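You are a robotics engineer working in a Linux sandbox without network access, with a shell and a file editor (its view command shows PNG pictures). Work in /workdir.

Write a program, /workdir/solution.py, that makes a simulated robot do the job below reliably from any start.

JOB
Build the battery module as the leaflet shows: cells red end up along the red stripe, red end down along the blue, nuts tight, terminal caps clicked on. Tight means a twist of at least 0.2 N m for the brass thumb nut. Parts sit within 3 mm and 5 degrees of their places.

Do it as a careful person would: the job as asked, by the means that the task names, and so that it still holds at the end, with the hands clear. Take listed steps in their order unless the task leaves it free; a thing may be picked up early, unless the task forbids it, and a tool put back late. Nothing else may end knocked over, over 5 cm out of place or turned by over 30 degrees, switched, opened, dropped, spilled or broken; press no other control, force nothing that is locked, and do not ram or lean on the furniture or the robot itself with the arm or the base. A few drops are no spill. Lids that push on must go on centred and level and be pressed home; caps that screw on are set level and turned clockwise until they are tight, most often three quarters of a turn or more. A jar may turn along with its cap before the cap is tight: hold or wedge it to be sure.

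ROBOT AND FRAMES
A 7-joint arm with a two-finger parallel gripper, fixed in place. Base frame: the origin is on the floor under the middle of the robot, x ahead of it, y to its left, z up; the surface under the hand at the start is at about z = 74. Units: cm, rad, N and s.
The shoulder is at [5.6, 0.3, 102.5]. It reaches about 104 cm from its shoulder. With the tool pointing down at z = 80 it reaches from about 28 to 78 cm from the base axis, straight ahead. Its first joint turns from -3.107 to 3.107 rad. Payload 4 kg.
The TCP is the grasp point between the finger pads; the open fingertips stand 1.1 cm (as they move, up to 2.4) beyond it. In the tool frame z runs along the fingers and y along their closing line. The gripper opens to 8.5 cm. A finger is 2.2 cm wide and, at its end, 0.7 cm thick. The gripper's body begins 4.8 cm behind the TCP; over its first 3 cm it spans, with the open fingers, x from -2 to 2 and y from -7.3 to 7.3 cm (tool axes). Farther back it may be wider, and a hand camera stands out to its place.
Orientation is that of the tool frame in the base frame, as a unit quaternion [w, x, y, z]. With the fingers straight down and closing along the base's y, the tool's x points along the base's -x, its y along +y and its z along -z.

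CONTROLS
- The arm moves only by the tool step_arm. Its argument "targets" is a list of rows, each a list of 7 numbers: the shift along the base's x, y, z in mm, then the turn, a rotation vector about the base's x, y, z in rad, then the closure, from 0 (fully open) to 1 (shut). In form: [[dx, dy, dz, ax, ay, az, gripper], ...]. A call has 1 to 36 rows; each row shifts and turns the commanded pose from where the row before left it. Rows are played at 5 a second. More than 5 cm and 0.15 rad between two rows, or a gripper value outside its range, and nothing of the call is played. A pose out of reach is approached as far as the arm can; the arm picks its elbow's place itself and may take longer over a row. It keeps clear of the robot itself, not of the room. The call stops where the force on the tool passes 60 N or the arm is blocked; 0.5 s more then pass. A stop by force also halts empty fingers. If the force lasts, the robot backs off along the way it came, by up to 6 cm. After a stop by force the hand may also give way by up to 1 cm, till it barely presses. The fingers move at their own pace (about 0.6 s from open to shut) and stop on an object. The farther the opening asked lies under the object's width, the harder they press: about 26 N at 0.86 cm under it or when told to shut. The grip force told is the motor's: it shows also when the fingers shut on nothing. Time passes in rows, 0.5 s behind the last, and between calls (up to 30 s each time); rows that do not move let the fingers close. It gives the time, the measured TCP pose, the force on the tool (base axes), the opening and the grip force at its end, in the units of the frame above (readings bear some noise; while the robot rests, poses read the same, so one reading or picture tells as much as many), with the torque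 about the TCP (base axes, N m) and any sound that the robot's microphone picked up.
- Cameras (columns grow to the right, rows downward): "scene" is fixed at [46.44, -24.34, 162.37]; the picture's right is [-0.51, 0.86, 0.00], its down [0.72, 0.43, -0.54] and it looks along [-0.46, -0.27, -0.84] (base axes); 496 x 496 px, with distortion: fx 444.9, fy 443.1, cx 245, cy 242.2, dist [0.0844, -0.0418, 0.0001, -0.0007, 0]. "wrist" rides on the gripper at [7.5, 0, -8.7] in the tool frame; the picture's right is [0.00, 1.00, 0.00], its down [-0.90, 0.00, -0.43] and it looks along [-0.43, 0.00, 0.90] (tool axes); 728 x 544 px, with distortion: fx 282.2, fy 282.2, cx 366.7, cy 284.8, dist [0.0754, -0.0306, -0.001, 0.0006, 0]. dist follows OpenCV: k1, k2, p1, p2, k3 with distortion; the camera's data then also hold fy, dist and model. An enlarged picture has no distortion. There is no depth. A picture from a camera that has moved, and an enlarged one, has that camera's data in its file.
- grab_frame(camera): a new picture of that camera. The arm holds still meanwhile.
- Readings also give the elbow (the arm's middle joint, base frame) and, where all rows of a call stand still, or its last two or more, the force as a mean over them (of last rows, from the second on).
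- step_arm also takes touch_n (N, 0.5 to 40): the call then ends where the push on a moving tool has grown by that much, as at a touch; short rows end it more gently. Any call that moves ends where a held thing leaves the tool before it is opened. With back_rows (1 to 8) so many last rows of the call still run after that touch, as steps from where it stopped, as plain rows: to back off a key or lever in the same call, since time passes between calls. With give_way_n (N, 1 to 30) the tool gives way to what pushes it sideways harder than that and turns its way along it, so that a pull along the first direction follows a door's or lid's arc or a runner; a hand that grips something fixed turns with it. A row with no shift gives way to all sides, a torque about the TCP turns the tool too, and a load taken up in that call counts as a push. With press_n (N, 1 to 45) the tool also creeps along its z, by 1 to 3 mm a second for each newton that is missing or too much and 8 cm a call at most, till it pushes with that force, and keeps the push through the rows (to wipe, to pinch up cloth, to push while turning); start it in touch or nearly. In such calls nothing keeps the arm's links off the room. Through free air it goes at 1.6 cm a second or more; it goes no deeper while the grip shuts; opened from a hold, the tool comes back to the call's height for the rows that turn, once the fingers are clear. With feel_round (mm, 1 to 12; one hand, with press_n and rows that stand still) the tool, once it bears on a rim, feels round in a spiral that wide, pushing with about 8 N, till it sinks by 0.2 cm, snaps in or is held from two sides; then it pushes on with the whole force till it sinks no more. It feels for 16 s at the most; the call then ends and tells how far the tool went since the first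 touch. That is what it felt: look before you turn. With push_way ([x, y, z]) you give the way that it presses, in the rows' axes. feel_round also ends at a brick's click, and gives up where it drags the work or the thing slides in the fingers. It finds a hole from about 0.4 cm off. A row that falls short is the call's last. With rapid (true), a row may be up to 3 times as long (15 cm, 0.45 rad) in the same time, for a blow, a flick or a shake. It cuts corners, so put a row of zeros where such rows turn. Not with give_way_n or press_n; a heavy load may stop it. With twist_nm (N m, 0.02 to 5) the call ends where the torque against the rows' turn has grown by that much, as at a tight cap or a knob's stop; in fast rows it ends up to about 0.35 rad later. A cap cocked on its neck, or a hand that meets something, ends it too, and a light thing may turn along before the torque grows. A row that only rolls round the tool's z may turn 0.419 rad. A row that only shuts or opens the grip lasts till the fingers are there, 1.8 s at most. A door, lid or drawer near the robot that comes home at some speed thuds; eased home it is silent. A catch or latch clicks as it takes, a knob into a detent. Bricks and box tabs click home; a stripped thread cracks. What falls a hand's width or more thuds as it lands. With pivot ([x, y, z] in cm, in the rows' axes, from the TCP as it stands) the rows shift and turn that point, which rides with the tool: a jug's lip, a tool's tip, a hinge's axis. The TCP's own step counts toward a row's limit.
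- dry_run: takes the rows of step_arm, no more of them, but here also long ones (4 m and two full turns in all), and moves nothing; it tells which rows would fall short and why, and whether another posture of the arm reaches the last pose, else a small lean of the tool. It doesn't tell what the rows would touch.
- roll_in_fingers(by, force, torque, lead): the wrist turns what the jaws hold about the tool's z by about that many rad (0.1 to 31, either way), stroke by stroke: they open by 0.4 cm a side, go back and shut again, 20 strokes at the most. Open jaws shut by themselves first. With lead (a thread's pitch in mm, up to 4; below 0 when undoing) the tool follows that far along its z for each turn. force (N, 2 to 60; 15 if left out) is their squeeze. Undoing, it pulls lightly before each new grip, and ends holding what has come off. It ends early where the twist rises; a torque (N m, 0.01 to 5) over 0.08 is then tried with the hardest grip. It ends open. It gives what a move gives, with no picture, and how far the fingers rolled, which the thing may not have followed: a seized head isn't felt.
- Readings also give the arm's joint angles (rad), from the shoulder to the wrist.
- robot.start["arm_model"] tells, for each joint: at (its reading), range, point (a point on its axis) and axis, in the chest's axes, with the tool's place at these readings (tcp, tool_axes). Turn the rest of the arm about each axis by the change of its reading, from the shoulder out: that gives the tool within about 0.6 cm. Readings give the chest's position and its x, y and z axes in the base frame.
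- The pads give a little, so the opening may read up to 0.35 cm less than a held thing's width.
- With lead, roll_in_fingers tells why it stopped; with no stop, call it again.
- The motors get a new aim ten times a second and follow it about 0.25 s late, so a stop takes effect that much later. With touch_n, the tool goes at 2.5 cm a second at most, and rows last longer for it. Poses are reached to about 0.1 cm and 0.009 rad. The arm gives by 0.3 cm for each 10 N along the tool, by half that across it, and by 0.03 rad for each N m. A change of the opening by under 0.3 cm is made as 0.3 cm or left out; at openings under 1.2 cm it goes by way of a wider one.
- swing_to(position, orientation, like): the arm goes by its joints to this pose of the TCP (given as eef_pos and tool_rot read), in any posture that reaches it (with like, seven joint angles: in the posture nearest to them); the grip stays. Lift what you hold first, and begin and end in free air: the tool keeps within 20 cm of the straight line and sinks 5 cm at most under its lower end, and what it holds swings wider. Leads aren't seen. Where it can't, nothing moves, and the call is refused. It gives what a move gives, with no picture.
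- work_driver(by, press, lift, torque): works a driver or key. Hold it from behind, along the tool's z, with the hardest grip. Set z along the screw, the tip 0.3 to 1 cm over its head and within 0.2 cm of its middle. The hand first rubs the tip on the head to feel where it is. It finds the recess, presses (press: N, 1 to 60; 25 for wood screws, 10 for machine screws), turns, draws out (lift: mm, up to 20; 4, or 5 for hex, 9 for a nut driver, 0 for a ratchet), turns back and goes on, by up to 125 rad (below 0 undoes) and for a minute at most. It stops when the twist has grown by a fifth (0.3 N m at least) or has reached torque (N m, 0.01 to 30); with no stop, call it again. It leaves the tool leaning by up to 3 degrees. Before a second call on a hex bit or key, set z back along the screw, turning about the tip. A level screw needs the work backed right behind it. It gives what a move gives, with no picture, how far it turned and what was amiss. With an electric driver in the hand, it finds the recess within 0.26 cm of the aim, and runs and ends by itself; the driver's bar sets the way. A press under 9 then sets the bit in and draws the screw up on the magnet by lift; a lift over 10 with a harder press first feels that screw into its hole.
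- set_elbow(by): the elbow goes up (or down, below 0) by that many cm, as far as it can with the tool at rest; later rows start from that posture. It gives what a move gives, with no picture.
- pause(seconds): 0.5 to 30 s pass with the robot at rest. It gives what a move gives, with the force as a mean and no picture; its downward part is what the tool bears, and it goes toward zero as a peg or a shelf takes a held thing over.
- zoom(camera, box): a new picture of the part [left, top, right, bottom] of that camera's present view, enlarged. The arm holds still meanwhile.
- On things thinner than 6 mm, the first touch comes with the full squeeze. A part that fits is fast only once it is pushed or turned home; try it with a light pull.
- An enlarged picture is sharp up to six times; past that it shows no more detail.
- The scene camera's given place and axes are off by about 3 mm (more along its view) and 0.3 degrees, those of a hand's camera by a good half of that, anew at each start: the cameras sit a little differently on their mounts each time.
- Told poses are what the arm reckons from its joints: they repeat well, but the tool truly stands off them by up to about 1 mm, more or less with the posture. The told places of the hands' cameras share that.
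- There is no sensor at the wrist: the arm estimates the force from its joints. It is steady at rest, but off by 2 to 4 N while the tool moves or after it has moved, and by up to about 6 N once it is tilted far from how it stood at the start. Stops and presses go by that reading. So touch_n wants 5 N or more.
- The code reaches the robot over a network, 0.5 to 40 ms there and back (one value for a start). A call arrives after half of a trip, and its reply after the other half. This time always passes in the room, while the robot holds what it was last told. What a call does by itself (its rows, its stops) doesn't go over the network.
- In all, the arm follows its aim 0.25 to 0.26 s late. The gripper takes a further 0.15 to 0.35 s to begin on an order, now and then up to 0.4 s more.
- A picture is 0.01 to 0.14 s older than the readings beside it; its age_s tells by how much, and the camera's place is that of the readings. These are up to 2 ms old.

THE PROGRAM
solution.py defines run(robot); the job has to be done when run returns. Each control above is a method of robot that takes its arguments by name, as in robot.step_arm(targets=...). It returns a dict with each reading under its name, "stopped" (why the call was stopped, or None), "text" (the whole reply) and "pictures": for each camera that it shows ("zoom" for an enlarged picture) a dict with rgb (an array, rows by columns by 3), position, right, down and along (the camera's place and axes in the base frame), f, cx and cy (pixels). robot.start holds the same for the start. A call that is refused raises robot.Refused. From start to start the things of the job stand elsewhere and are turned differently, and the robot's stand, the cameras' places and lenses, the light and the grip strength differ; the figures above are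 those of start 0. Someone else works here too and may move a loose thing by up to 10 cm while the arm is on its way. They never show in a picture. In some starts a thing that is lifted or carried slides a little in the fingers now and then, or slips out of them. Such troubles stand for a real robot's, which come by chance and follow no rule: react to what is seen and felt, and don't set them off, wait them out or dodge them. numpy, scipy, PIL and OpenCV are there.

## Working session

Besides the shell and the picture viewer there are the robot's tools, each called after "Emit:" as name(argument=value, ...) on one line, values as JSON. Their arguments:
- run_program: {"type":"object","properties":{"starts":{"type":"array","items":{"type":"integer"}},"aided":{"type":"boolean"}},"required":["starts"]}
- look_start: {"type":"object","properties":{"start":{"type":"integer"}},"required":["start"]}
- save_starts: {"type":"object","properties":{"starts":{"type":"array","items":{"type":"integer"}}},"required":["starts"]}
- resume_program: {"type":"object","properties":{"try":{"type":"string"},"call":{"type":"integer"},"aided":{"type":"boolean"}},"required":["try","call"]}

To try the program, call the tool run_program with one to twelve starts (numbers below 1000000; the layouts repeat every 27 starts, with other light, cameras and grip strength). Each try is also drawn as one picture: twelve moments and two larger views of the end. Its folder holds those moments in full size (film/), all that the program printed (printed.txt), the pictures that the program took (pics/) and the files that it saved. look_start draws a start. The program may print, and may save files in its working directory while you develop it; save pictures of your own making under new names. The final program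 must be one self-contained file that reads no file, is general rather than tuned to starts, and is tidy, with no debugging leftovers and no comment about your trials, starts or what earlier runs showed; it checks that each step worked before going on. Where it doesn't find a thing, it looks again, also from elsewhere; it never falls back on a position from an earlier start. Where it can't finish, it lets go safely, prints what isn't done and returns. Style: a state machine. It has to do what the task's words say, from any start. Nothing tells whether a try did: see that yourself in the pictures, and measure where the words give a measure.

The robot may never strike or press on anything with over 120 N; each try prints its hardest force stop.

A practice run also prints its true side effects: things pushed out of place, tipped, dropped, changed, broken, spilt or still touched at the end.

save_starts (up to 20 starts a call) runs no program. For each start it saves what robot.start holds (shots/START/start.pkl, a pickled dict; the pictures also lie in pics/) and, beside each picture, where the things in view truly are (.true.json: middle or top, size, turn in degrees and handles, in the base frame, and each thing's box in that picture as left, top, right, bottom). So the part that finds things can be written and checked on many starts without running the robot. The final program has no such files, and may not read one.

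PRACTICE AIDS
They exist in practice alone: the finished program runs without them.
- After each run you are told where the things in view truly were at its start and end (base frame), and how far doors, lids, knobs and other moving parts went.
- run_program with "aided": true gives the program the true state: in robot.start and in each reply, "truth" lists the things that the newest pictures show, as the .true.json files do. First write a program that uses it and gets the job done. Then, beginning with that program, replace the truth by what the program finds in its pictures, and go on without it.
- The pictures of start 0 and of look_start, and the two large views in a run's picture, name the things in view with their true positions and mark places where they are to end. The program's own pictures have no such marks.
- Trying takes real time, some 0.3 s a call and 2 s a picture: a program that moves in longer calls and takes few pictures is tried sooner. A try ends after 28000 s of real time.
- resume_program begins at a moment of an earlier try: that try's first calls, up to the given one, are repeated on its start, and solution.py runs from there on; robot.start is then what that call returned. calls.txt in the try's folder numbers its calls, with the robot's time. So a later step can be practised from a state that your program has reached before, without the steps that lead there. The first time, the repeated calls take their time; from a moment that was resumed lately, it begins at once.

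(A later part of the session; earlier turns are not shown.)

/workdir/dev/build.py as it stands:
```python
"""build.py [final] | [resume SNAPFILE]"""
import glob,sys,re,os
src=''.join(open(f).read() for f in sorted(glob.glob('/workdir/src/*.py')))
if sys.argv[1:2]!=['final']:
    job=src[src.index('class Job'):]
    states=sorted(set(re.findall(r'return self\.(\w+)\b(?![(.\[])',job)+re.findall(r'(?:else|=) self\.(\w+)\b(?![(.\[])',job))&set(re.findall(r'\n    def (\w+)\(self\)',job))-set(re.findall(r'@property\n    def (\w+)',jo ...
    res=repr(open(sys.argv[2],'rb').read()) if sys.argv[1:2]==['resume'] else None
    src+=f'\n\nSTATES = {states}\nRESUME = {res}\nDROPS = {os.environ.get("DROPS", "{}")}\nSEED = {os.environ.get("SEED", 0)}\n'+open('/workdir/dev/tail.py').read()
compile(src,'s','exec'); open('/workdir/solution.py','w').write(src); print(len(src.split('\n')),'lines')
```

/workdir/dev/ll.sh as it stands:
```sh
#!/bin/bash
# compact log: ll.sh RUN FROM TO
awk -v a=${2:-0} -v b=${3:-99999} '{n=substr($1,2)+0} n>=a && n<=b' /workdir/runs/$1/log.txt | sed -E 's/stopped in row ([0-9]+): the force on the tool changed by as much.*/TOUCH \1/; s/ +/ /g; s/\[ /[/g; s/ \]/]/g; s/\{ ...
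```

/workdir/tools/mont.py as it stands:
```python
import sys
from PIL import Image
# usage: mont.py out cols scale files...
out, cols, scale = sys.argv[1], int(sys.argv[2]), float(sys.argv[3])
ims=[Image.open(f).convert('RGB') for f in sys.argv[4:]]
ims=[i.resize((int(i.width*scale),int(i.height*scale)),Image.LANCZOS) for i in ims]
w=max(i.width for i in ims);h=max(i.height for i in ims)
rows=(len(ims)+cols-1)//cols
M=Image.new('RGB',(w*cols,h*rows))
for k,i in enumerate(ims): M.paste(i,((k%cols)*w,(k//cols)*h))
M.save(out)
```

Emit:
run_program(starts=[419,420,421,422,423,424,425,426,427,428,429,430])

```text
start 419: the program ran to its end; ended at 1490 s after 557 calls; force stops 0; side effects: none; picture: runs/034_start419/film.png
truly, at the start (base frame, cm): module base middle [63.8, -3.5, 79.0], turned 78.0 degrees; cooling plate middle [69.0, 26.7, 75.3], turned -80.0 degrees; upper cell frame middle [64.4, -34.8, 76.8], turned -81.0 degrees; clamp plate middle [73.8, -33.3, 75.6], turned -81.0 degrees; round battery cell middle [57.1, 25.3, 77.6], turned -91.0 degrees; round battery cell middle [57.0, 21.7, 77.6], turned -91.0 degrees; round battery cell middle [56.9, 18.1, 77.6], turned -91.0 degrees; round battery cell middle [47.7, 7.7, 77.2], turned 72.0 degrees; round battery cell middle [61.9, 25.2, 77.6], turned -91.0 degrees; round battery cell middle [61.8, 21.6, 77.6], turned -91.0 degrees; round battery cell middle [61.7, 18.0, 77.6], turned -91.0 degrees; round battery cell middle [61.7, 14.4, 77.6], turned -91.0 degrees; nickel bus bar middle [42.0, -9.7, 75.3], turned -41.0 degrees; copper bus bar middle [54.0, -36.0, 75.3], turned -86.0 degrees; red terminal cap middle [57.0, -25.9, 74.8], turned 16.0 degrees; black terminal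 cap middle [53.8, -11.7, 74.8], turned 50.0 degrees
truly, at the end (base frame, cm): module base middle [63.8, -3.5, 79.0], turned 78.0 degrees; upper cell frame middle [63.9, -3.6, 82.6], turned -102.0 degrees; clamp plate middle [63.9, -3.5, 82.7], turned 78.0 degrees; round battery cell middle [64.8, -7.7, 78.7], turned -102.0 degrees; round battery cell middle [61.8, -4.5, 78.7], turned -102.0 degrees; round battery cell middle [62.9, 0.6, 78.7], turned -13.0 degrees; round battery cell middle [62.3, -1.9, 78.7], turned -102.0 degrees; round battery cell middle [61.3, -7.0, 78.7], turned -102.0 degrees; copper bus bar middle [62.1, -3.2, 83.3], turned 78.0 degrees; red terminal cap middle [66.2, -1.4, 84.3], turned 95.0 degrees; black terminal cap middle [61.6, -5.7, 84.3], turned 97.0 degrees; brass thumb nut middle [65.4, 3.9, 83.8], turned -58.0 degrees; brass thumb nut middle [62.3, -11.0, 83.8], turned 97.0 degrees; battery module leaflet middle [85.2, 0.1, 87.3], turned -91.0 degrees; graded cell holder middle [59.4, 19.8, 75.2], turned -91.0 degrees; plate rest middle [68.9, -34.1, 74.6], turned -81.0 degrees
[230] Setback in bring: injected drop
[267] Setback in take: the part is not between the fingers
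[300] Setback in bring: injected drop
[314] Setback in take: the fingers met something on the way down
[346] Setback in take: the fingers met something on the way down
[357] Setback in take: the fingers met something on the way down
[369] Setback in take: the part is not between the fingers
[558] The module is built.

start 420: the program ran to its end; ended at 1219 s after 461 calls; force stops 0; side effects: none; picture: runs/034_start420/film.png
truly, at the start (base frame, cm): module base middle [48.7, -46.5, 79.0], turned 141.0 degrees; cooling plate middle [61.7, -41.1, 75.3], turned 90.0 degrees; upper cell frame middle [19.2, -74.8, 76.5], turned -145.0 degrees; clamp plate middle [34.0, -74.8, 75.6], turned -132.0 degrees; round battery cell middle [57.8, -24.4, 77.6], turned -166.0 degrees; round battery cell middle [54.3, -25.3, 77.6], turned -166.0 degrees; round battery cell middle [50.9, -26.2, 77.6], turned -166.0 degrees; round battery cell middle [30.0, -53.0, 77.2], turned 42.0 degrees; round battery cell middle [59.0, -29.1, 77.6], turned -166.0 degrees; round battery cell middle [55.5, -30.0, 77.6], turned -166.0 degrees; round battery cell middle [52.0, -30.9, 77.6], turned -166.0 degrees; round battery cell middle [48.6, -31.8, 77.6], turned -166.0 degrees; nickel bus bar middle [16.8, -64.5, 75.3], turned -115.0 degrees; copper bus bar middle [7.6, -46.8, 75.3], turned 35.0 degrees; red terminal cap middle [24.7, -56.2, 74.8], turned -139.0 degrees; black terminal cap middle [21.5, -53.5, 74.8], turned 116.0 degrees
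truly, at the end (base frame, cm): module base middle [47.8, -45.3, 79.0], turned 141.0 degrees; cooling plate middle [47.8, -45.3, 78.9], turned 141.0 degrees; upper cell frame middle [47.8, -45.3, 82.6], turned -39.0 degrees; clamp plate middle [47.8, -45.3, 82.7], turned -39.0 degrees; round battery cell middle [47.7, -47.5, 78.7], turned 171.0 degrees; round battery cell middle [49.7, -49.1, 78.7], turned -25.0 degrees; round battery cell middle [45.6, -45.9, 78.7], turned 171.0 degrees; round battery cell middle [43.6, -44.3, 78.7], turned 141.0 degrees; nickel bus bar middle [49.0, -43.9, 83.3], turned 142.0 degrees; copper bus bar middle [46.7, -46.7, 83.3], turned 141.0 degrees; red terminal cap middle [46.9, -42.3, 84.3], turned -117.0 degrees; black terminal cap middle [48.7, -48.4, 84.3], turned 107.0 degrees; brass thumb nut middle [41.9, -40.5, 83.8], turned -106.0 degrees; brass thumb nut middle [53.7, -50.1, 83.8], turned 112.0 degrees; graded cell holder middle [53.2, -28.1, 75.2], turned -166.0 degrees; battery module leaflet middle [63.3, -72.2, 87.3], turned -136.0 degrees
[239] Setback in bring: injected drop
[273] Setback in bring: injected drop
[285] Setback in take: the part is not between the fingers
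[462] The module is built.

start 421: the program ran to its end; ended at 1053 s after 429 calls; force stops 0; side effects: none; picture: runs/034_start421/film.png
truly, at the start (base frame, cm): module base middle [49.8, -49.5, 79.0], turned 55.0 degrees; cooling plate middle [30.7, -25.0, 75.3], turned -146.0 degrees; upper cell frame middle [26.1, -61.2, 76.8], turned -132.0 degrees; clamp plate middle [33.1, -67.6, 75.6], turned -132.0 degrees; round battery cell middle [55.4, -21.2, 77.6], turned -136.0 degrees; round battery cell middle [52.8, -23.7, 77.6], turned -136.0 degrees; round battery cell middle [50.2, -26.2, 77.6], turned -136.0 degrees; round battery cell middle [36.7, -31.1, 77.2], turned 65.0 degrees; round battery cell middle [58.7, -24.6, 77.6], turned -136.0 degrees; round battery cell middle [56.1, -27.1, 77.6], turned -136.0 degrees; round battery cell middle [53.5, -29.6, 77.6], turned -136.0 degrees; round battery cell middle [50.9, -32.1, 77.6], turned -136.0 degrees; nickel bus bar middle [21.6, -42.6, 75.3], turned 107.0 degrees; copper bus bar middle [8.6, -45.8, 75.3], turned -178.0 degrees; red terminal cap middle [26.3, -51.5, 74.8], turned 60.0 degrees; black terminal cap middle [45.7, -39.4, 74.8], turned -115.0 degrees
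truly, at the end (base frame, cm): module base middle [50.0, -48.2, 79.0], turned 55.0 degrees; upper cell frame middle [50.0, -48.2, 82.6], turned -125.0 degrees; clamp plate middle [50.0, -48.2, 82.7], turned -125.0 degrees; round battery cell middle [47.8, -48.2, 78.7], turned -155.0 degrees; round battery cell middle [46.3, -50.4, 78.7], turned -41.0 degrees; round battery cell middle [49.3, -46.1, 78.7], turned -155.0 degrees; round battery cell middle [49.2, -52.4, 78.7], turned -171.0 degrees; round battery cell middle [50.7, -50.3, 78.7], turned -126.0 degrees; round battery cell middle [50.8, -44.0, 78.7], turned -126.0 degrees; copper bus bar middle [48.5, -47.2, 83.3], turned 55.0 degrees; red terminal cap middle [53.0, -47.1, 84.4], turned 100.0 degrees; black terminal cap middle [47.0, -49.3, 84.3], turned -105.0 degrees; brass thumb nut middle [54.3, -41.9, 83.8], turned -106.0 degrees; brass thumb nut middle [45.7, -54.4, 83.8], turned 89.0 degrees; battery module leaflet middle [57.7, -73.9, 87.3], turned -129.0 degrees; graded cell holder middle [53.2, -26.6, 75.2], turned -136.0 degrees
[430] The module is built.

start 422: the program ran to its end; ended at 1067 s after 426 calls; force stops 0; side effects: none; picture: runs/034_start422/film.png
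truly, at the start (base frame, cm): module base middle [66.1, -7.7, 79.0], turned 78.0 degrees; cooling plate middle [42.1, -4.1, 75.3], turned 25.0 degrees; upper cell frame middle [61.6, -34.7, 76.8], turned -69.0 degrees; clamp plate middle [70.5, -31.4, 75.6], turned -69.0 degrees; round battery cell middle [64.6, 20.3, 77.6], turned -56.0 degrees; round battery cell middle [66.6, 17.3, 77.6], turned -56.0 degrees; round battery cell middle [68.6, 14.3, 77.6], turned -56.0 degrees; round battery cell middle [55.5, 7.8, 77.2], turned -34.0 degrees; round battery cell middle [68.6, 23.0, 77.6], turned -56.0 degrees; round battery cell middle [70.6, 20.0, 77.6], turned -56.0 degrees; round battery cell middle [72.6, 17.0, 77.6], turned -56.0 degrees; round battery cell middle [74.6, 14.0, 77.6], turned -56.0 degrees; nickel bus bar middle [37.1, -15.1, 75.3], turned 75.0 degrees; copper bus bar middle [42.6, -36.9, 75.3], turned -63.0 degrees; red terminal cap middle [54.0, -16.6, 74.8], turned -54.0 degrees; black terminal cap middle [54.0, -11.7, 74.8], turned -127.0 degrees
truly, at the end (base frame, cm): module base middle [66.2, -7.7, 79.0], turned 77.0 degrees; cooling plate middle [66.2, -7.7, 78.9], turned 78.0 degrees; upper cell frame middle [66.2, -7.7, 82.6], turned -102.0 degrees; clamp plate middle [66.2, -7.7, 82.7], turned 77.0 degrees; round battery cell middle [64.1, -8.6, 78.7], turned -73.0 degrees; round battery cell middle [65.3, -3.5, 78.7], turned 69.0 degrees; round battery cell middle [63.6, -11.2, 78.7], turned 78.0 degrees; round battery cell middle [67.1, -11.9, 78.7], turned -87.0 degrees; round battery cell middle [64.7, -6.1, 78.7], turned 62.0 degrees; copper bus bar middle [64.4, -7.4, 83.3], turned 78.0 degrees; red terminal cap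 middle [68.5, -5.6, 84.4], turned -8.0 degrees; black terminal cap middle [63.9, -9.9, 84.3], turned -50.0 degrees; brass thumb nut middle [64.5, -15.1, 83.8], turned 99.0 degrees; brass thumb nut middle [67.8, -0.3, 83.8], turned 37.0 degrees; battery module leaflet middle [87.8, -17.2, 87.3], turned -89.0 degrees; plate rest middle [65.8, -33.1, 74.6], turned -69.0 degrees
[385] Setback in bring: injected drop
[427] The module is built.

start 423: the program ran to its end; ended at 1211 s after 478 calls; force stops 0; side effects: none; picture: runs/034_start423/film.png
truly, at the start (base frame, cm): module base middle [64.7, 3.4, 79.0], turned 79.0 degrees; cooling plate middle [40.8, 29.4, 75.3], turned 128.0 degrees; upper cell frame middle [59.9, -28.2, 76.8], turned 50.0 degrees; clamp plate middle [72.4, -26.6, 75.6], turned -108.0 degrees; round battery cell middle [65.8, 32.0, 77.6], turned -81.0 degrees; round battery cell middle [66.4, 28.4, 77.6], turned -81.0 degrees; round battery cell middle [67.0, 24.9, 77.6], turned -81.0 degrees; round battery cell middle [47.3, 9.7, 77.2], turned -101.0 degrees; round battery cell middle [70.5, 32.8, 77.6], turned -81.0 degrees; round battery cell middle [71.1, 29.2, 77.6], turned -81.0 degrees; round battery cell middle [71.7, 25.7, 77.6], turned -81.0 degrees; round battery cell middle [72.3, 22.1, 77.6], turned -81.0 degrees; nickel bus bar middle [40.4, -3.5, 75.3], turned -23.0 degrees; copper bus bar middle [43.8, -23.5, 75.3], turned -56.0 degrees; red terminal cap middle [49.9, 0.1, 74.8], turned 102.0 degrees; black terminal cap middle [40.6, -15.2, 74.8], turned 93.0 degrees
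truly, at the end (base frame, cm): module base middle [64.7, 3.4, 79.0], turned 78.0 degrees; upper cell frame middle [64.8, 3.4, 82.6], turned 78.0 degrees; clamp plate middle [64.8, 3.4, 82.7], turned -102.0 degrees; round battery cell middle [65.7, -0.8, 78.7], turned -72.0 degrees; round battery cell middle [62.2, 0.0, 78.7], turned -69.0 degrees; round battery cell middle [63.8, 7.6, 78.7], turned 130.0 degrees; round battery cell middle [63.3, 5.0, 78.7], turned -87.0 degrees; round battery cell middle [62.7, 2.5, 78.7], turned -87.0 degrees; copper bus bar middle [63.0, 3.8, 83.3], turned 78.0 degrees; red terminal cap middle [67.1, 5.6, 84.4], turned 122.0 degrees; black terminal cap middle [62.5, 1.2, 84.3], turned 96.0 degrees; brass thumb nut middle [66.3, 10.9, 83.8], turned 27.0 degrees; brass thumb nut middle [63.2, -4.0, 83.8], turned 39.0 degrees; battery module leaflet middle [90.2, 11.8, 87.3], turned -94.0 degrees; graded cell holder middle [69.0, 27.0, 75.2], turned -81.0 degrees; plate rest middle [67.6, -25.1, 74.6], turned -108.0 degrees
[170] Setback in bring: injected drop
[272] Setback in take: the part is not between the fingers
[418] Setback in bring: injected drop
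[479] The module is built.

start 424: the program ran to its end; ended at 1295 s after 523 calls; force stops 0; side effects: none; picture: runs/034_start424/film.png
truly, at the start (base frame, cm): module base middle [66.0, -6.1, 79.0], turned -2.0 degrees; cooling plate middle [45.5, 9.0, 75.3], turned 121.0 degrees; upper cell frame middle [43.7, -12.9, 75.6], turned -88.0 degrees; clamp plate middle [71.7, -30.3, 75.6], turned -91.0 degrees; round battery cell middle [65.6, 19.2, 77.6], turned -64.0 degrees; round battery cell middle [67.2, 16.0, 77.6], turned -64.0 degrees; round battery cell middle [68.8, 12.7, 77.6], turned -64.0 degrees; round battery cell middle [55.0, 6.6, 77.2], turned 150.0 degrees; round battery cell middle [69.9, 21.3, 77.6], turned -64.0 degrees; round battery cell middle [71.5, 18.1, 77.6], turned -64.0 degrees; round battery cell middle [73.1, 14.8, 77.6], turned -64.0 degrees; round battery cell middle [74.7, 11.6, 77.6], turned -64.0 degrees; nickel bus bar middle [49.8, -26.6, 75.3], turned 154.0 degrees; copper bus bar middle [51.8, -43.8, 75.3], turned 140.0 degrees; red terminal cap middle [51.4, -20.4, 74.8], turned -119.0 degrees; black terminal cap middle [46.3, -32.7, 74.8], turned -10.0 degrees
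truly, at the end (base frame, cm): module base middle [66.0, -6.1, 79.0], turned -2.0 degrees; cooling plate middle [66.0, -6.1, 78.9], turned -2.0 degrees; upper cell frame middle [66.0, -6.1, 82.6], turned 178.0 degrees; clamp plate middle [66.0, -6.1, 82.7], turned -2.0 degrees; round battery cell middle [62.1, -7.7, 78.7], turned -18.0 degrees; round battery cell middle [64.7, -7.8, 78.7], turned -63.0 degrees; round battery cell middle [67.3, -7.9, 78.7], turned -3.0 degrees; round battery cell middle [69.9, -8.0, 78.7], turned -63.0 degrees; nickel bus bar middle [66.0, -7.9, 83.3], turned -2.0 degrees; copper bus bar middle [66.1, -4.3, 83.3], turned -2.0 degrees; red terminal cap middle [68.5, -8.0, 84.4], turned -121.0 degrees; black terminal cap middle [63.5, -4.2, 84.3], turned -13.0 degrees; brass thumb nut middle [73.6, -6.4, 83.8], turned -106.0 degrees; brass thumb nut middle [58.4, -5.8, 83.8], turned 90.0 degrees; graded cell holder middle [70.1, 15.4, 75.2], turned -65.0 degrees; battery module leaflet middle [90.7, -16.4, 87.3], turned -84.0 degrees
[46] Setback in bring: injected drop
[80] Setback in bring: injected drop
[367] Setback in bring: injected drop
[524] The module is built.

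start 425: the program ran to its end; ended at 1283 s after 512 calls; force stops 0; side effects: none; picture: runs/034_start425/film.png
truly, at the start (base frame, cm): module base middle [66.9, -3.2, 79.0], turned -99.0 degrees; cooling plate middle [46.2, 11.7, 75.3], turned -88.0 degrees; upper cell frame middle [60.3, -35.5, 76.8], turned -99.0 degrees; clamp plate middle [70.9, -33.8, 75.6], turned -87.0 degrees; round battery cell middle [62.0, 26.1, 77.6], turned -86.0 degrees; round battery cell middle [62.3, 22.5, 77.6], turned -86.0 degrees; round battery cell middle [62.6, 18.9, 77.6], turned -86.0 degrees; round battery cell middle [46.4, 3.5, 77.2], turned -20.0 degrees; round battery cell middle [66.8, 26.4, 77.6], turned -86.0 degrees; round battery cell middle [67.1, 22.9, 77.6], turned -86.0 degrees; round battery cell middle [67.3, 19.3, 77.6], turned -86.0 degrees; round battery cell middle [67.6, 15.7, 77.6], turned -86.0 degrees; nickel bus bar middle [48.3, -30.8, 75.3], turned -59.0 degrees; copper bus bar middle [39.1, -18.9, 75.3], turned 106.0 degrees; red terminal cap middle [57.2, -11.2, 74.8], turned -51.0 degrees; black terminal cap middle [51.1, -10.4, 74.8], turned -89.0 degrees
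truly, at the end (base frame, cm): module base middle [66.9, -3.3, 79.0], turned -99.0 degrees; upper cell frame middle [66.9, -3.2, 82.6], turned -99.0 degrees; clamp plate middle [66.9, -3.2, 82.7], turned 81.0 degrees; round battery cell middle [65.4, -1.7, 78.7], turned -99.0 degrees; round battery cell middle [65.7, 0.9, 78.7], turned -84.0 degrees; round battery cell middle [68.5, -4.8, 78.7], turned -69.0 degrees; round battery cell middle [69.3, 0.3, 78.7], turned -63.0 degrees; round battery cell middle [68.9, -2.3, 78.7], turned -69.0 degrees; round battery cell middle [64.9, -4.3, 78.7], turned -41.0 degrees; round battery cell middle [64.6, -6.8, 78.7], turned -99.0 degrees; round battery cell middle [68.1, -7.4, 78.7], turned -99.0 degrees; nickel bus bar middle [65.1, -3.0, 83.3], turned -99.0 degrees; copper bus bar middle [68.7, -3.5, 83.3], turned -99.0 degrees; red terminal cap middle [64.7, -5.5, 84.4], turned -18.0 degrees; black terminal cap middle [69.1, -0.9, 84.3], turned -97.0 degrees; brass thumb nut middle [65.8, -10.8, 83.8], turned 45.0 degrees
[281] Setback in bring: injected drop
[349] Setback in bring: injected drop
[388] Setback in bring: injected drop
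[470] Setback in take: the part is not between the fingers
[513] The module is built.

start 426: the program ran to its end; ended at 1124 s after 445 calls; force stops 0; side effects: none; picture: runs/034_start426/film.png
truly, at the start (base frame, cm): module base middle [4.3, -67.1, 79.0], turned -86.0 degrees; cooling plate middle [18.8, -69.6, 75.3], turned -152.0 degrees; upper cell frame middle [-18.3, -57.3, 76.3], turned -52.0 degrees; clamp plate middle [-19.6, -71.2, 75.6], turned 176.0 degrees; round battery cell middle [41.0, -62.8, 77.6], turned 161.0 degrees; round battery cell middle [37.6, -61.6, 77.6], turned 161.0 degrees; round battery cell middle [34.2, -60.4, 77.6], turned 161.0 degrees; round battery cell middle [14.5, -57.4, 77.2], turned -21.0 degrees; round battery cell middle [39.4, -67.3, 77.6], turned 161.0 degrees; round battery cell middle [36.0, -66.1, 77.6], turned 161.0 degrees; round battery cell middle [32.6, -64.9, 77.6], turned 161.0 degrees; round battery cell middle [29.2, -63.7, 77.6], turned 161.0 degrees; nickel bus bar middle [14.1, -44.3, 75.3], turned 78.0 degrees; copper bus bar middle [6.0, -36.6, 75.3], turned -92.0 degrees; red terminal cap middle [-5.5, -42.6, 74.8], turned -60.0 degrees; black terminal cap middle [7.2, -51.5, 74.8], turned -171.0 degrees
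truly, at the end (base frame, cm): module base middle [1.0, -61.5, 79.0], turned -85.0 degrees; upper cell frame middle [1.0, -61.5, 82.6], turned -86.0 degrees; clamp plate middle [1.0, -61.4, 82.7], turned -85.0 degrees; round battery cell middle [-0.9, -60.3, 78.7], turned 140.0 degrees; round battery cell middle [-1.1, -57.7, 78.7], turned 124.0 degrees; round battery cell middle [-0.5, -65.5, 78.7], turned 139.0 degrees; round battery cell middle [-0.7, -62.9, 78.7], turned 94.0 degrees; copper bus bar middle [2.8, -61.3, 83.3], turned -86.0 degrees; red terminal cap middle [-0.6, -64.2, 84.3], turned -25.0 degrees; black terminal cap middle [2.6, -58.7, 84.3], turned -122.0 degrees; brass thumb nut middle [0.4, -53.9, 83.8], turned -179.0 degrees; brass thumb nut middle [1.6, -69.0, 83.8], turned 177.0 degrees; plate rest middle [-19.2, -66.2, 74.6], turned 176.0 degrees; battery module leaflet middle [16.4, -89.4, 87.3], turned -178.0 degrees; graded cell holder middle [35.1, -63.2, 75.2], turned 161.0 degrees
[25] Setback in calibrate: the base is not where it was
[29] Setback in calibrate: the base is not where it was
[310] Setback in bring: injected drop
[446] The module is built.

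start 427: the program ran to its end; ended at 1212 s after 484 calls; force stops 0; side effects: none; picture: runs/034_start427/film.png
truly, at the start (base frame, cm): module base middle [35.7, -2.4, 79.0], turned 90.0 degrees; cooling plate middle [72.3, 8.0, 75.3], turned 125.0 degrees; upper cell frame middle [65.4, -22.7, 76.8], turned -87.0 degrees; clamp plate middle [74.9, -22.1, 75.6], turned -87.0 degrees; round battery cell middle [59.0, 28.4, 77.6], turned -115.0 degrees; round battery cell middle [57.5, 25.1, 77.6], turned -115.0 degrees; round battery cell middle [56.0, 21.9, 77.6], turned -115.0 degrees; round battery cell middle [46.9, 17.9, 77.2], turned -99.0 degrees; round battery cell middle [63.3, 26.4, 77.6], turned -115.0 degrees; round battery cell middle [61.8, 23.1, 77.6], turned -115.0 degrees; round battery cell middle [60.3, 19.9, 77.6], turned -115.0 degrees; round battery cell middle [58.8, 16.6, 77.6], turned -115.0 degrees; nickel bus bar middle [64.6, -7.6, 75.3], turned -2.0 degrees; copper bus bar middle [53.1, -14.2, 75.3], turned 89.0 degrees; red terminal cap middle [67.3, -3.4, 74.8], turned -57.0 degrees; black terminal cap middle [47.7, -8.3, 74.8], turned -100.0 degrees
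truly, at the end (base frame, cm): module base middle [35.7, -2.4, 79.0], turned 90.0 degrees; upper cell frame middle [35.7, -2.4, 82.6], turned -89.0 degrees; clamp plate middle [35.7, -2.4, 82.7], turned -89.0 degrees; round battery cell middle [37.5, -6.3, 78.7], turned -165.0 degrees; copper bus bar middle [33.9, -2.4, 83.3], turned 91.0 degrees; red terminal cap middle [37.5, 0.2, 84.4], turned 34.0 degrees; black terminal cap middle [34.0, -5.0, 84.3], turned -162.0 degrees; brass thumb nut middle [35.7, -10.0, 83.8], turned 88.0 degrees; brass thumb nut middle [35.6, 5.2, 83.8], turned 20.0 degrees; graded cell holder middle [58.9, 22.5, 75.2], turned -115.0 degrees
[393] Setback in bring: injected drop
[424] Setback in take: stopped in row 7: the held thing left the tool; the commanded pose is now the measured one
[485] The module is built.

start 428: the program ran to its end; ended at 1479 s after 593 calls; force stops 0; side effects: none; picture: runs/034_start428/film.png
truly, at the start (base frame, cm): module base middle [55.1, -47.1, 79.0], turned -46.0 degrees; cooling plate middle [77.4, -28.6, 75.3], turned 144.0 degrees; upper cell frame middle [40.8, -57.2, 76.8], turned -133.0 degrees; clamp plate middle [47.8, -63.7, 75.6], turned -133.0 degrees; round battery cell middle [65.8, -11.7, 77.6], turned -127.0 degrees; round battery cell middle [63.7, -14.5, 77.6], turned -127.0 degrees; round battery cell middle [61.5, -17.4, 77.6], turned -127.0 degrees; round battery cell middle [40.8, -29.9, 77.2], turned -83.0 degrees; round battery cell middle [69.6, -14.5, 77.6], turned -127.0 degrees; round battery cell middle [67.5, -17.4, 77.6], turned -127.0 degrees; round battery cell middle [65.3, -20.3, 77.6], turned -127.0 degrees; round battery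 cell middle [63.2, -23.2, 77.6], turned -127.0 degrees; nickel bus bar middle [27.9, -41.6, 75.3], turned -113.0 degrees; copper bus bar middle [33.5, -51.3, 75.3], turned -144.0 degrees; red terminal cap middle [58.6, -36.6, 74.8], turned -153.0 degrees; black terminal cap middle [16.4, -49.0, 74.8], turned -17.0 degrees
truly, at the end (base frame, cm): module base middle [52.2, -41.2, 79.0], turned -33.0 degrees; upper cell frame middle [52.2, -41.3, 82.6], turned 147.0 degrees; clamp plate middle [52.2, -41.2, 82.7], turned -33.0 degrees; round battery cell middle [47.9, -40.6, 78.7], turned 146.0 degrees; round battery cell middle [50.1, -42.0, 78.7], turned -124.0 degrees; round battery cell middle [54.4, -44.9, 78.7], turned 47.0 degrees; round battery cell middle [52.3, -43.4, 78.7], turned -154.0 degrees; nickel bus bar middle [51.2, -42.8, 83.3], turned -33.0 degrees; copper bus bar middle [53.2, -39.8, 83.3], turned -33.0 degrees; red terminal cap middle [53.3, -44.2, 84.4], turned 76.0 degrees; black terminal cap middle [51.0, -38.3, 84.3], turned -5.0 degrees; brass thumb nut middle [58.5, -45.4, 83.8], turned -105.0 degrees; brass thumb nut middle [45.9, -37.0, 83.8], turned 4.0 degrees; plate rest middle [44.1, -60.3, 74.6], turned -133.0 degrees; graded cell holder middle [64.5, -17.4, 75.2], turned -127.0 degrees; battery module leaflet middle [75.3, -61.1, 87.3], turned -131.0 degrees
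[206] Setback in bring: injected drop
[351] Setback in bring: injected drop
[532] Setback in bring: injected drop
[594] The module is built.

start 429: the program ran to its end; ended at 1190 s after 479 calls; force stops 0; side effects: none; picture: runs/034_start429/film.png
truly, at the start (base frame, cm): module base middle [47.2, -55.6, 79.0], turned -63.0 degrees; cooling plate middle [67.9, -39.5, 75.3], turned 32.0 degrees; upper cell frame middle [21.3, -71.2, 76.6], turned -128.0 degrees; clamp plate middle [35.2, -72.6, 75.6], turned -133.0 degrees; round battery cell middle [61.2, -20.6, 77.6], turned -140.0 degrees; round battery cell middle [58.5, -22.9, 77.6], turned -140.0 degrees; round battery cell middle [55.7, -25.2, 77.6], turned -140.0 degrees; round battery cell middle [56.6, -41.0, 77.2], turned -152.0 degrees; round battery cell middle [64.3, -24.3, 77.6], turned -140.0 degrees; round battery cell middle [61.5, -26.6, 77.6], turned -140.0 degrees; round battery cell middle [58.8, -28.9, 77.6], turned -140.0 degrees; round battery cell middle [56.0, -31.2, 77.6], turned -140.0 degrees; nickel bus bar middle [10.7, -47.3, 75.3], turned 138.0 degrees; copper bus bar middle [27.7, -34.4, 75.3], turned 110.0 degrees; red terminal cap middle [21.7, -41.6, 74.8], turned 107.0 degrees; black terminal cap middle [28.5, -49.2, 74.8], turned -89.0 degrees
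truly, at the end (base frame, cm): module base middle [40.6, -50.2, 79.0], turned -62.0 degrees; upper cell frame middle [40.6, -50.2, 82.6], turned -62.0 degrees; clamp plate middle [40.6, -50.2, 82.7], turned -62.0 degrees; round battery cell middle [42.8, -50.5, 78.7], turned 23.0 degrees; round battery cell middle [44.0, -52.9, 78.7], turned 75.0 degrees; round battery cell middle [41.6, -48.2, 78.7], turned 149.0 degrees; round battery cell middle [40.4, -45.9, 78.7], turned 119.0 degrees; copper bus bar middle [42.2, -49.4, 83.3], turned -62.0 degrees; red terminal cap middle [40.2, -53.4, 84.3], turned 150.0 degrees; black terminal cap middle [41.0, -47.1, 84.3], turned -31.0 degrees; brass thumb nut middle [44.2, -57.0, 83.8], turned -9.0 degrees; brass thumb nut middle [37.1, -43.5, 83.8], turned -31.0 degrees; plate rest middle [31.5, -69.2, 74.6], turned -133.0 degrees; graded cell holder middle [58.6, -25.9, 75.2], turned -140.0 degrees; battery module leaflet middle [68.0, -69.3, 87.3], turned -132.0 degrees
[99] Setback in bring: injected drop
[480] The module is built.

start 430: the program ran to its end; ended at 1155 s after 439 calls; force stops 0; side effects: none; picture: runs/034_start430/film.png
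truly, at the start (base frame, cm): module base middle [66.3, -4.7, 79.0], turned -158.0 degrees; cooling plate middle [49.9, 19.9, 75.3], turned 109.0 degrees; upper cell frame middle [61.5, -27.2, 76.8], turned -99.0 degrees; clamp plate middle [70.9, -28.8, 75.6], turned -99.0 degrees; round battery cell middle [65.0, 22.8, 77.6], turned -120.0 degrees; round battery cell middle [63.2, 19.7, 77.6], turned -120.0 degrees; round battery cell middle [61.4, 16.6, 77.6], turned -120.0 degrees; round battery cell middle [59.6, 13.5, 77.6], turned -120.0 degrees; round battery cell middle [69.2, 20.4, 77.6], turned -120.0 degrees; round battery cell middle [67.4, 17.3, 77.6], turned -120.0 degrees; round battery cell middle [65.5, 14.2, 77.6], turned -120.0 degrees; round battery cell middle [63.7, 11.1, 77.6], turned -120.0 degrees; nickel bus bar middle [40.9, -22.2, 75.3], turned 53.0 degrees; copper bus bar middle [45.4, 4.0, 75.3], turned -39.0 degrees; red terminal cap middle [44.7, -8.2, 74.8], turned -95.0 degrees; black terminal cap middle [53.4, -37.1, 74.8], turned -6.0 degrees
truly, at the end (base frame, cm): module base middle [66.2, -4.7, 79.0], turned -157.0 degrees; upper cell frame middle [66.3, -4.6, 82.6], turned -157.0 degrees; clamp plate middle [66.2, -4.6, 82.7], turned -157.0 degrees; round battery cell middle [70.5, -4.8, 78.7], turned 138.0 degrees; round battery cell middle [65.7, -6.8, 78.7], turned -125.0 degrees; round battery cell middle [63.3, -7.8, 78.7], turned -99.0 degrees; round battery cell middle [68.1, -5.8, 78.7], turned -128.0 degrees; nickel bus bar middle [65.6, -2.9, 83.3], turned -157.0 degrees; copper bus bar middle [67.0, -6.3, 83.3], turned -157.0 degrees; red terminal cap middle [63.2, -3.9, 84.3], turned -27.0 degrees;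 black terminal cap middle [69.4, -5.2, 84.3], turned 2.0 degrees; brass thumb nut middle [73.3, -1.7, 83.8], turned -49.0 degrees; brass thumb nut middle [59.2, -7.6, 83.8], turned -82.0 degrees; battery module leaflet middle [90.1, -1.8, 87.3], turned -90.0 degrees; graded cell holder middle [64.3, 17.0, 75.2], turned -120.0 degrees; plate rest middle [66.0, -28.0, 74.6], turned -99.0 degrees
[42] Setback in bring: injected drop
[440] The module is built.
```

```bash
cd /workdir; cp solution.py out/sol_034_dev.py; python dev/build.py final; f(){ echo "== $1"; W=210 dev/ll.sh 034_start$1 $2 $3 | grep -v "^\[[0-9]* [0-9]*s\] [0-9]*r \|STATE choose\|STATE approach" | cut -c1-210; }; f 419 260 272; f 419 300 385 | grep -v "fit "; f 426 17 36; f 423 268 278; f 425 466 476; f 420 280 290
```

```text
2882 lines
== 419
[260 480s] update 260 3.3s frame[40.1 16.1 74.5]?z[-0.01 -0.01 1.]m2.39
[261 480s] pinpoint 261 7.4s frame ['[40.12 15.95 76.69] askew True z[0.12 -0.24 -0.96] x[-0.38 0.89 -0.26] merit 2.36 sup 0.93']
[263 498s] update 263 1.1s frame[40.1 16. 76.7]Az[0.12 -0.24 -0.96]m2.36
[263 498s] STATE take upper frame
[263 498s] plan frame to [40.8 29.5 82.5] side [0.97 0. -0.26] cost 11.75 w 6.0 open 7.4 z [-0.27 0.65 -0.71] way [0. 0. 1.] c [-7.09 0. 0.43]
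[266 503s] fit 266 frame sup 0.40 sh 1.00 d [0.001 -0.368 -0.015] r [0.078 -0.007 0.01] at [40.099 15.992 76.761]
[266 503s] fit 266 frame sup 0.38 sh 1.00 d [0.128 -0.158 -0.042] r [-0.01 0.011 0.001] at [40.465 15.27 77.209]
[266 503s] fit 266 frame sup 0.39 sh 1.00 d [0.165 -0.375 -0.047] r [-0.019 0.01 0.031] at [41.154 13.514 77.194]
[267 505s] PRINT Setback in take: the part is not between the fingers
[267 505s] STATE recover upper frame
[270 507s] update 270 3.3s gone ['frame[40.1 16.]'] new ['frame[40.1 16.]'] missing {} frame[40.1 16. 74.5]?z[-0. 0. 1.]m2.35
[270 507s] STATE examine upper frame
[272 515s] update 272 3.2s frame[40.1 15.9 74.4]?z[-0. 0.01 1.]m2.38
== 419
[300 577s] PRINT Setback in bring: injected drop
[300 577s] STATE recover copper bus bar
[302 579s] update 302 4.0s gone [] new ['bar[64.1 -15.9]'] missing {} bar[64.1 -15.9 74.7]A?z[0.1 -0.99 -0.13]m2.20
[302 579s] STATE examine copper bus bar
[304 585s] update 304 4.3s bar[64.2 -16. 74.7]A?z[0.1 -0.99 0.]m2.20
[305 585s] pinpoint 305 6.9s bar ['[64.09 -15.82 75.16] askew True z[0.11 -0.97 -0.2] x[-0.99 -0.11 0.] merit 1.90 sup 0.64']
[307 599s] update 307 1.1s bar[64.1 -15.8 75.2]Az[0.11 -0.97 -0.2]m2.30
[309 603s] update 309 1.2s bar[64.1 -15.8 75.2]Az[0.11 -0.97 -0.2]m2.30
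[311 610s] update 311 0.9s bar[64.1 -15.8 75.2]Az[0.11 -0.97 -0.2]m2.30
[311 610s] STATE take copper bus bar
[311 610s] plan bar to [42.6 -27.5 74.8] side [-0. 0.99 0.14] cost 7.49 w 1.2 open 2.6 z [-0. -0. -1.] way [0. 0. 1.] c [2.6 0. 0.95]
[314 616s] PRINT Setback in take: the fingers met something on the way down
[314 616s] STATE recover copper bus bar
[317 619s] update 317 3.6s bar[64.1 -15.8 75.2]A?z[0.11 -0.97 -0.2]m2.30
[317 619s] STATE examine copper bus bar
[319 624s] update 319 4.1s bar[64.1 -15.8 75.2]A?z[0.11 -0.97 -0.2]m2.30
[320 624s] pinpoint 320 9.7s bar ['[64.14 -15.9 74.8] askew True z[0.1 -0.98 -0.15] x[-0.99 -0.1 -0.] merit 2.07 sup 0.75']
[322 645s] update 322 0.6s bar[64.1 -15.9 74.8]Az[0.1 -0.98 -0.15]m2.16
[322 645s] STATE take copper bus bar
[322 645s] plan bar to [42.7 -28.3 74.8] side [-0. 0.99 0.14] cost 8.50 w 1.2 open 2.6 z [-0. 0. -1.] way [0. 0. 1.] c [2.6 0. 0.95]
[330 657s] STATE set_down copper bus bar
[330 657s] plan bar to [42.7 -28.3 74.8] side [-0. 0.99 0.14] cost 8.50 w 1.2 open 2.6 z [-0. 0. -1.] way [0. 0. 1.] c [2.6 0. 0.95]
[332 660s] update 332 0.6s
[338 669s] update 338 3.4s bar[42.6 -28.5 74.8]A?z[-0.79 -0.59 -0.16]m2.23
[338 669s] STATE examine copper bus bar
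[340 675s] update 340 3.4s bar[42.8 -28.5 74.9]A?z[-0.76 -0.56 -0.33]m2.29
[341 675s] pinpoint 341 9.1s bar ['[42.8 -28.5 74.95] askew True z[-0.75 -0.55 -0.37] x[-0.6 0.8 0.02] merit 1.84 sup 0.80']
[343 693s] update 343 1.0s bar[42.8 -28.5 74.9]Az[-0.75 -0.55 -0.37]m2.24
[343 693s] STATE take copper bus bar
[343 693s] plan bar to [38. -31.4 76.5] side [0. 0. 1.] cost 16.25 w 1.2 open 1.9 z [-0.46 -0.34 -0.82] way [0.46 0.34 0.82] c [2.6 0. 0.9]
[346 700s] PRINT Setback in take: the fingers met something on the way down
[346 700s] STATE recover copper bus bar
[349 702s] update 349 3.7s bar[42.8 -28.5 74.9]A?z[-0.75 -0.55 -0.37]m2.24
[349 702s] STATE examine copper bus bar
[351 713s] update 351 4.1s bar[42.8 -28.5 74.9]A?z[-0.75 -0.55 -0.37]m2.35
[352 713s] pinpoint 352 10.1s bar ['[42.61 -28.61 74.89] askew True z[-0.77 -0.57 -0.28] x[-0.6 0.8 0.03] merit 2.20 sup 0.88']
[354 735s] update 354 1.0s bar[42.6 -28.6 74.9]Az[-0.77 -0.57 -0.28]m2.23
[354 735s] STATE take copper bus bar
[354 735s] plan bar to [38. -31.4 76.5] side [0. 0. 1.] cost 16.10 w 1.2 open 2.6 z [-0.46 -0.34 -0.82] way [0.46 0.34 0.82] c [2.6 0. 0.95]
[357 742s] PRINT Setback in take: the fingers met something on the way down
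[357 742s] STATE recover copper bus bar
[360 745s] update 360 4.1s bar[42.6 -28.6 74.9]A?z[-0.77 -0.57 -0.28]m2.23
[360 745s] STATE examine copper bus bar
[362 755s] update 362 3.4s bar[42.6 -28.6 74.9]A?z[-0.77 -0.57 -0.28]m2.23
[363 755s] pinpoint 363 9.3s bar ['[42.49 -28.72 74.77] askew True z[-0.79 -0.59 -0.15] x[-0.59 0.8 -0.01] merit 2.13 sup 0.83']
[365 774s] update 365 0.9s bar[42.5 -28.7 74.8]Az[-0.79 -0.59 -0.15]m2.15
[365 774s] STATE take copper bus bar
[365 774s] plan bar to [42.5 -28.6 76.5] side [0. 0. 1.] cost 14.40 w 1.2 open 2.6 z [-0.57 -0.42 -0.71] way [0.57 0.42 0.71] c [2.6 0. 0.9]
[369 782s] PRINT Setback in take: the part is not between the fingers
[369 782s] STATE recover copper bus bar
[372 785s] update 372 3.5s gone ['bar[42.5 -28.7]'] new ['bar[41. -30.]'] missing {} bar[41. -30. 74.8]A?z[-0.77 -0.62 -0.15]m2.13
[372 785s] STATE examine copper bus bar
[374 793s] update 374 3.8s gone ['rack[69. -34.1]'] new ['rack[67.6 -34.4]'] missing {} bar[41.1 -30. 74.9]A?z[-0.74 -0.6 -0.29]m2.35
[375 793s] pinpoint 375 8.4s bar ['[41.14 -29.89 74.85] askew True z[-0.74 -0.6 -0.3] x[-0.63 0.77 0.03] merit 2.18 sup 0.86']
[375 793s] STATE make_room copper bus bar
[375 793s] STATE drag copper bus bar
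[384 822s] update 384 3.6s gone [] new ['bar[41.9 -29.9]'] missing {} bar[41.9 -29.9 74.2]?z[-0. 0. 1.]m2.25
[384 822s] STATE examine copper bus bar
== 426
[23 40s] update 23 1.6s
[23 40s] STATE calibrate cooling plate
[25 46s] fit 25 base sup 0.58 sh 1.00 d [-0.187 -0.044 0.] r [-0. -0. -0.] at [0.858 -61.685 74.]
[25 46s] PRINT Setback in calibrate: the base is not where it was
[25 46s] STATE recover cooling plate
[27 47s] update 27 1.6s
[27 47s] STATE calibrate cooling plate
[29 49s] fit 29 base sup 0.58 sh 1.00 d [0.01 0.036 0.] r [-0. -0. -0.004] at [0.866 -61.686 74.]
[29 49s] PRINT Setback in calibrate: the base is not where it was
[29 49s] STATE recover cooling plate
[31 50s] update 31 1.4s
[31 50s] STATE calibrate cooling plate
[33 52s] fit 33 base sup 0.60 sh 1.00 d [-0.005 0.023 0.] r [-0. -0. -0.002] at [0.865 -61.705 74.]
[36 56s] fit 36 base sup 0.71 sh 1.00 d [0.181 0.094 0.] r [0. 0. -0.002] at [1.046 -61.611 74.]
== 423
[268 481s] update 268 0.9s gone ['rack[68.1 -24.1]'] new ['rack[66.5 -24.7]'] missing {}
[268 481s] STATE take copper bus bar
[268 481s] plan bar mounts cost 1.39 w 1.2 open 2.6 z [0. -0. -1.] way [0. 0. 1.] c [2.6 0. 1.1]
[271 487s] fit 271 bar sup 0.08 sh 0.77 d [-0.15 -0.094 0.] r [-0. -0. 0.025] at [43.638 -23.603 74.]
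[272 488s] PRINT Setback in take: the part is not between the fingers
[272 488s] STATE recover copper bus bar
[275 491s] update 275 3.5s gone ['bar[43.8 -23.5]'] new ['bar[35.9 -21.7]'] missing {} bar[35.9 -21.7 74.1]?z[0. -0. 1.]m2.27
[275 491s] STATE examine copper bus bar
[277 498s] update 277 3.3s bar[36. -21.7 74.1]?z[0. -0. 1.]m2.33
[278 498s] pinpoint 278 11.0s bar ['[35.96 -21.69 74.15] askew False z[0. 0. 1.] x[-0.42 0.91 -0.] merit 2.38 sup 0.95']
== 425
[466 1214s] update 466 0.4s
[466 1214s] STATE take red cap
[466 1214s] plan red cap mounts cost 1.56 w 1.5 open 2.9 z [0.09 -0.05 -1.] way [0. 0. 1.] c [0. 0. 0.9]
[469 1219s] fit 469 red cap sup 0.20 sh 0.98 d [0.422 0.574 0.] r [0. -0. -0.] at [57.585 -10.539 74.]
[470 1220s] PRINT Setback in take: the part is not between the fingers
[470 1220s] STATE recover red cap
[473 1223s] update 473 1.2s gone ['red cap[57.2 -11.1]'] new ['red cap[57.4 -4.6]'] missing {} red cap[57.4 -4.6 74.7]?z[-0. -0. 1.]m2.24
[473 1223s] STATE examine red cap
[475 1226s] update 475 1.4s red cap[57.4 -4.7 74.7]?z[-0. -0. 1.]m2.23
[476 1226s] pinpoint 476 6.0s red cap ['[57.38 -4.63 74.68] askew False z[0. -0. 1.] x[1. -0. -0.] merit 2.39 sup 0.96']
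== 420
[281 538s] update 281 1.1s bar[40.7 -48.8 74.7]Az[0.72 0.7 0.01]m2.15
[281 538s] STATE take copper bus bar
[281 538s] plan bar to [22.3 -42.4 76.5] side [0. 0. 1.] cost 16.51 w 1.2 open 1.9 z [0.51 0.49 -0.71] way [0. 0. 1.] c [2.6 0. 0.8]
[284 545s] fit 284 bar sup 0.27 sh 0.74 d [0.148 -0.136 -0.457] r [-0.056 0.064 -0.042] at [40.829 -49.043 75.146]
[285 546s] PRINT Setback in take: the part is not between the fingers
[285 546s] STATE recover copper bus bar
[288 549s] update 288 4.0s bar[40.4 -49. 74.2]?z[0. -0. 1.]m2.26
[288 549s] STATE examine copper bus bar
[290 555s] update 290 3.4s bar[40.4 -48.9 74.2]?z[0. -0. 1.]m2.29
```

```bash
cd /workdir && for r in runs/03[34]_*; do awk -v r=${r:5} '/STATE calibrate/{on=1;s="";next} on&&/STATE/{on=0; print r s} on&&/fit .* base/{for(i=1;i<=NF;i++) if($i=="sup") s=s" "$(i+1); match($0,/d \[[^]]*\]/); d=substr($0,RSTART+3,RLENGTH-4); split(d,a," "); s=s sprintf("(%.2f)",sqrt(a[1]^2+a[2]^2))}' $r/log.txt; done; python tools/mont.py out/m.png 2 0.9 runs/034_start419/v0261.jpg runs/034_start426/v0025.jpg
```

```text
033_start318 0.74(0.12) 0.79(0.10) 0.82(0.10) 0.85(0.23) 0.87(0.14) 0.88(0.07) 0.84(0.01) 0.86(0.01) 0.88(0.01)
033_start319 0.82(0.15) 0.82(0.18) 0.85(0.21) 0.79(0.30) 0.86(0.19) 0.91(0.01) 0.79(0.01) 0.86(0.01) 0.91(0.01)
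033_start322 0.76(0.39) 0.83(0.23) 0.85(0.24) 0.82(0.42) 0.83(0.24) 0.91(0.03) 0.82(0.00) 0.84(0.00) 0.91(0.00)
033_start329 0.78(0.16) 0.77(0.11) 0.76(0.02) 0.85(0.13) 0.81(0.06) 0.89(0.01) 0.85(0.01) 0.81(0.01) 0.89(0.01)
033_start330 0.79(0.03) 0.80(0.26) 0.82(0.23) 0.79(0.37) 0.83(0.25) 0.83(0.02) 0.79(0.00) 0.83(0.00) 0.83(0.00)
033_start360 0.81(0.15) 0.73(0.11) 0.77(0.06) 0.84(0.21) 0.83(0.11) 0.92(0.03) 0.84(0.01) 0.84(0.01) 0.92(0.00)
033_start373 0.75(0.11) 0.68(0.09) 0.74(0.15) 0.81(0.17) 0.86(0.15) 0.90(0.05) 0.82(0.02) 0.86(0.02) 0.90(0.01)
033_start386 0.81(0.11) 0.86(0.03) 0.87(0.04) 0.88(0.11) 0.89(0.06) 0.89(0.01) 0.88(0.01) 0.89(0.01) 0.89(0.00)
033_start391 0.80(0.03) 0.86(0.06) 0.75(0.03) 0.80(0.10) 0.84(0.04) 0.86(0.04) 0.79(0.01) 0.83(0.01) 0.86(0.01)
033_start394 0.61(0.05) 0.64(0.11) 0.69(0.12) 0.77(0.09) 0.81(0.06) 0.86(0.02) 0.77(0.00) 0.81(0.01) 0.86(0.01)
033_start397 0.67(0.42) 0.65(0.31) 0.70(0.28) 0.85(0.49) 0.86(0.23) 0.92(0.08) 0.85(0.01) 0.86(0.02) 0.92(0.01)
033_start402 0.81(0.18) 0.73(0.18) 0.85(0.22) 0.83(0.30) 0.84(0.21) 0.90(0.07) 0.83(0.00) 0.84(0.01) 0.89(0.01)
034_start419 0.80(0.36) 0.76(0.33) 0.77(0.30) 0.83(0.49) 0.86(0.27) 0.86(0.05) 0.83(0.02) 0.86(0.02) 0.86(0.01)
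034_start420 0.75(0.27) 0.75(0.25) 0.77(0.17) 0.83(0.38) 0.86(0.21) 0.88(0.03) 0.83(0.01) 0.86(0.01) 0.88(0.01)
034_start421 0.84(0.02) 0.81(0.06) 0.83(0.06) 0.85(0.09) 0.85(0.07) 0.87(0.03) 0.85(0.01) 0.85(0.01) 0.87(0.01)
034_start422 0.82(0.10) 0.81(0.13) 0.80(0.05) 0.79(0.10) 0.85(0.05) 0.84(0.03) 0.79(0.00) 0.85(0.01) 0.83(0.00)
034_start423 0.75(0.30) 0.75(0.23) 0.71(0.27) 0.79(0.46) 0.85(0.34) 0.88(0.06) 0.79(0.01) 0.85(0.02) 0.88(0.01)
034_start424 0.79(0.26) 0.80(0.19) 0.80(0.15) 0.84(0.26) 0.88(0.13) 0.90(0.08) 0.85(0.01) 0.88(0.01) 0.90(0.01)
034_start425 0.79(0.32) 0.79(0.21) 0.71(0.20) 0.79(0.35) 0.88(0.13) 0.88(0.08) 0.79(0.02) 0.88(0.03) 0.88(0.02)
034_start426 0.58(0.19)
034_start426 0.58(0.04)
034_start426 0.60(0.02) 0.71(0.20) 0.70(0.16) 0.85(0.20) 0.83(0.13) 0.89(0.06) 0.85(0.01) 0.83(0.02) 0.89(0.01)
034_start427 0.84(0.27) 0.84(0.17) 0.84(0.25) 0.80(0.36) 0.85(0.22) 0.88(0.02) 0.80(0.01) 0.85(0.01) 0.88(0.01)
034_start428 0.83(0.13) 0.85(0.06) 0.90(0.13) 0.87(0.24) 0.88(0.14) 0.90(0.01) 0.87(0.01) 0.88(0.01) 0.91(0.01)
034_start429 0.76(0.10) 0.75(0.13) 0.77(0.10) 0.83(0.18) 0.82(0.13) 0.87(0.04) 0.83(0.01) 0.82(0.01) 0.87(0.01)
034_start430 0.79(0.14) 0.80(0.15) 0.86(0.18) 0.84(0.26) 0.85(0.13) 0.92(0.02) 0.84(0.01) 0.85(0.01) 0.91(0.01)
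```

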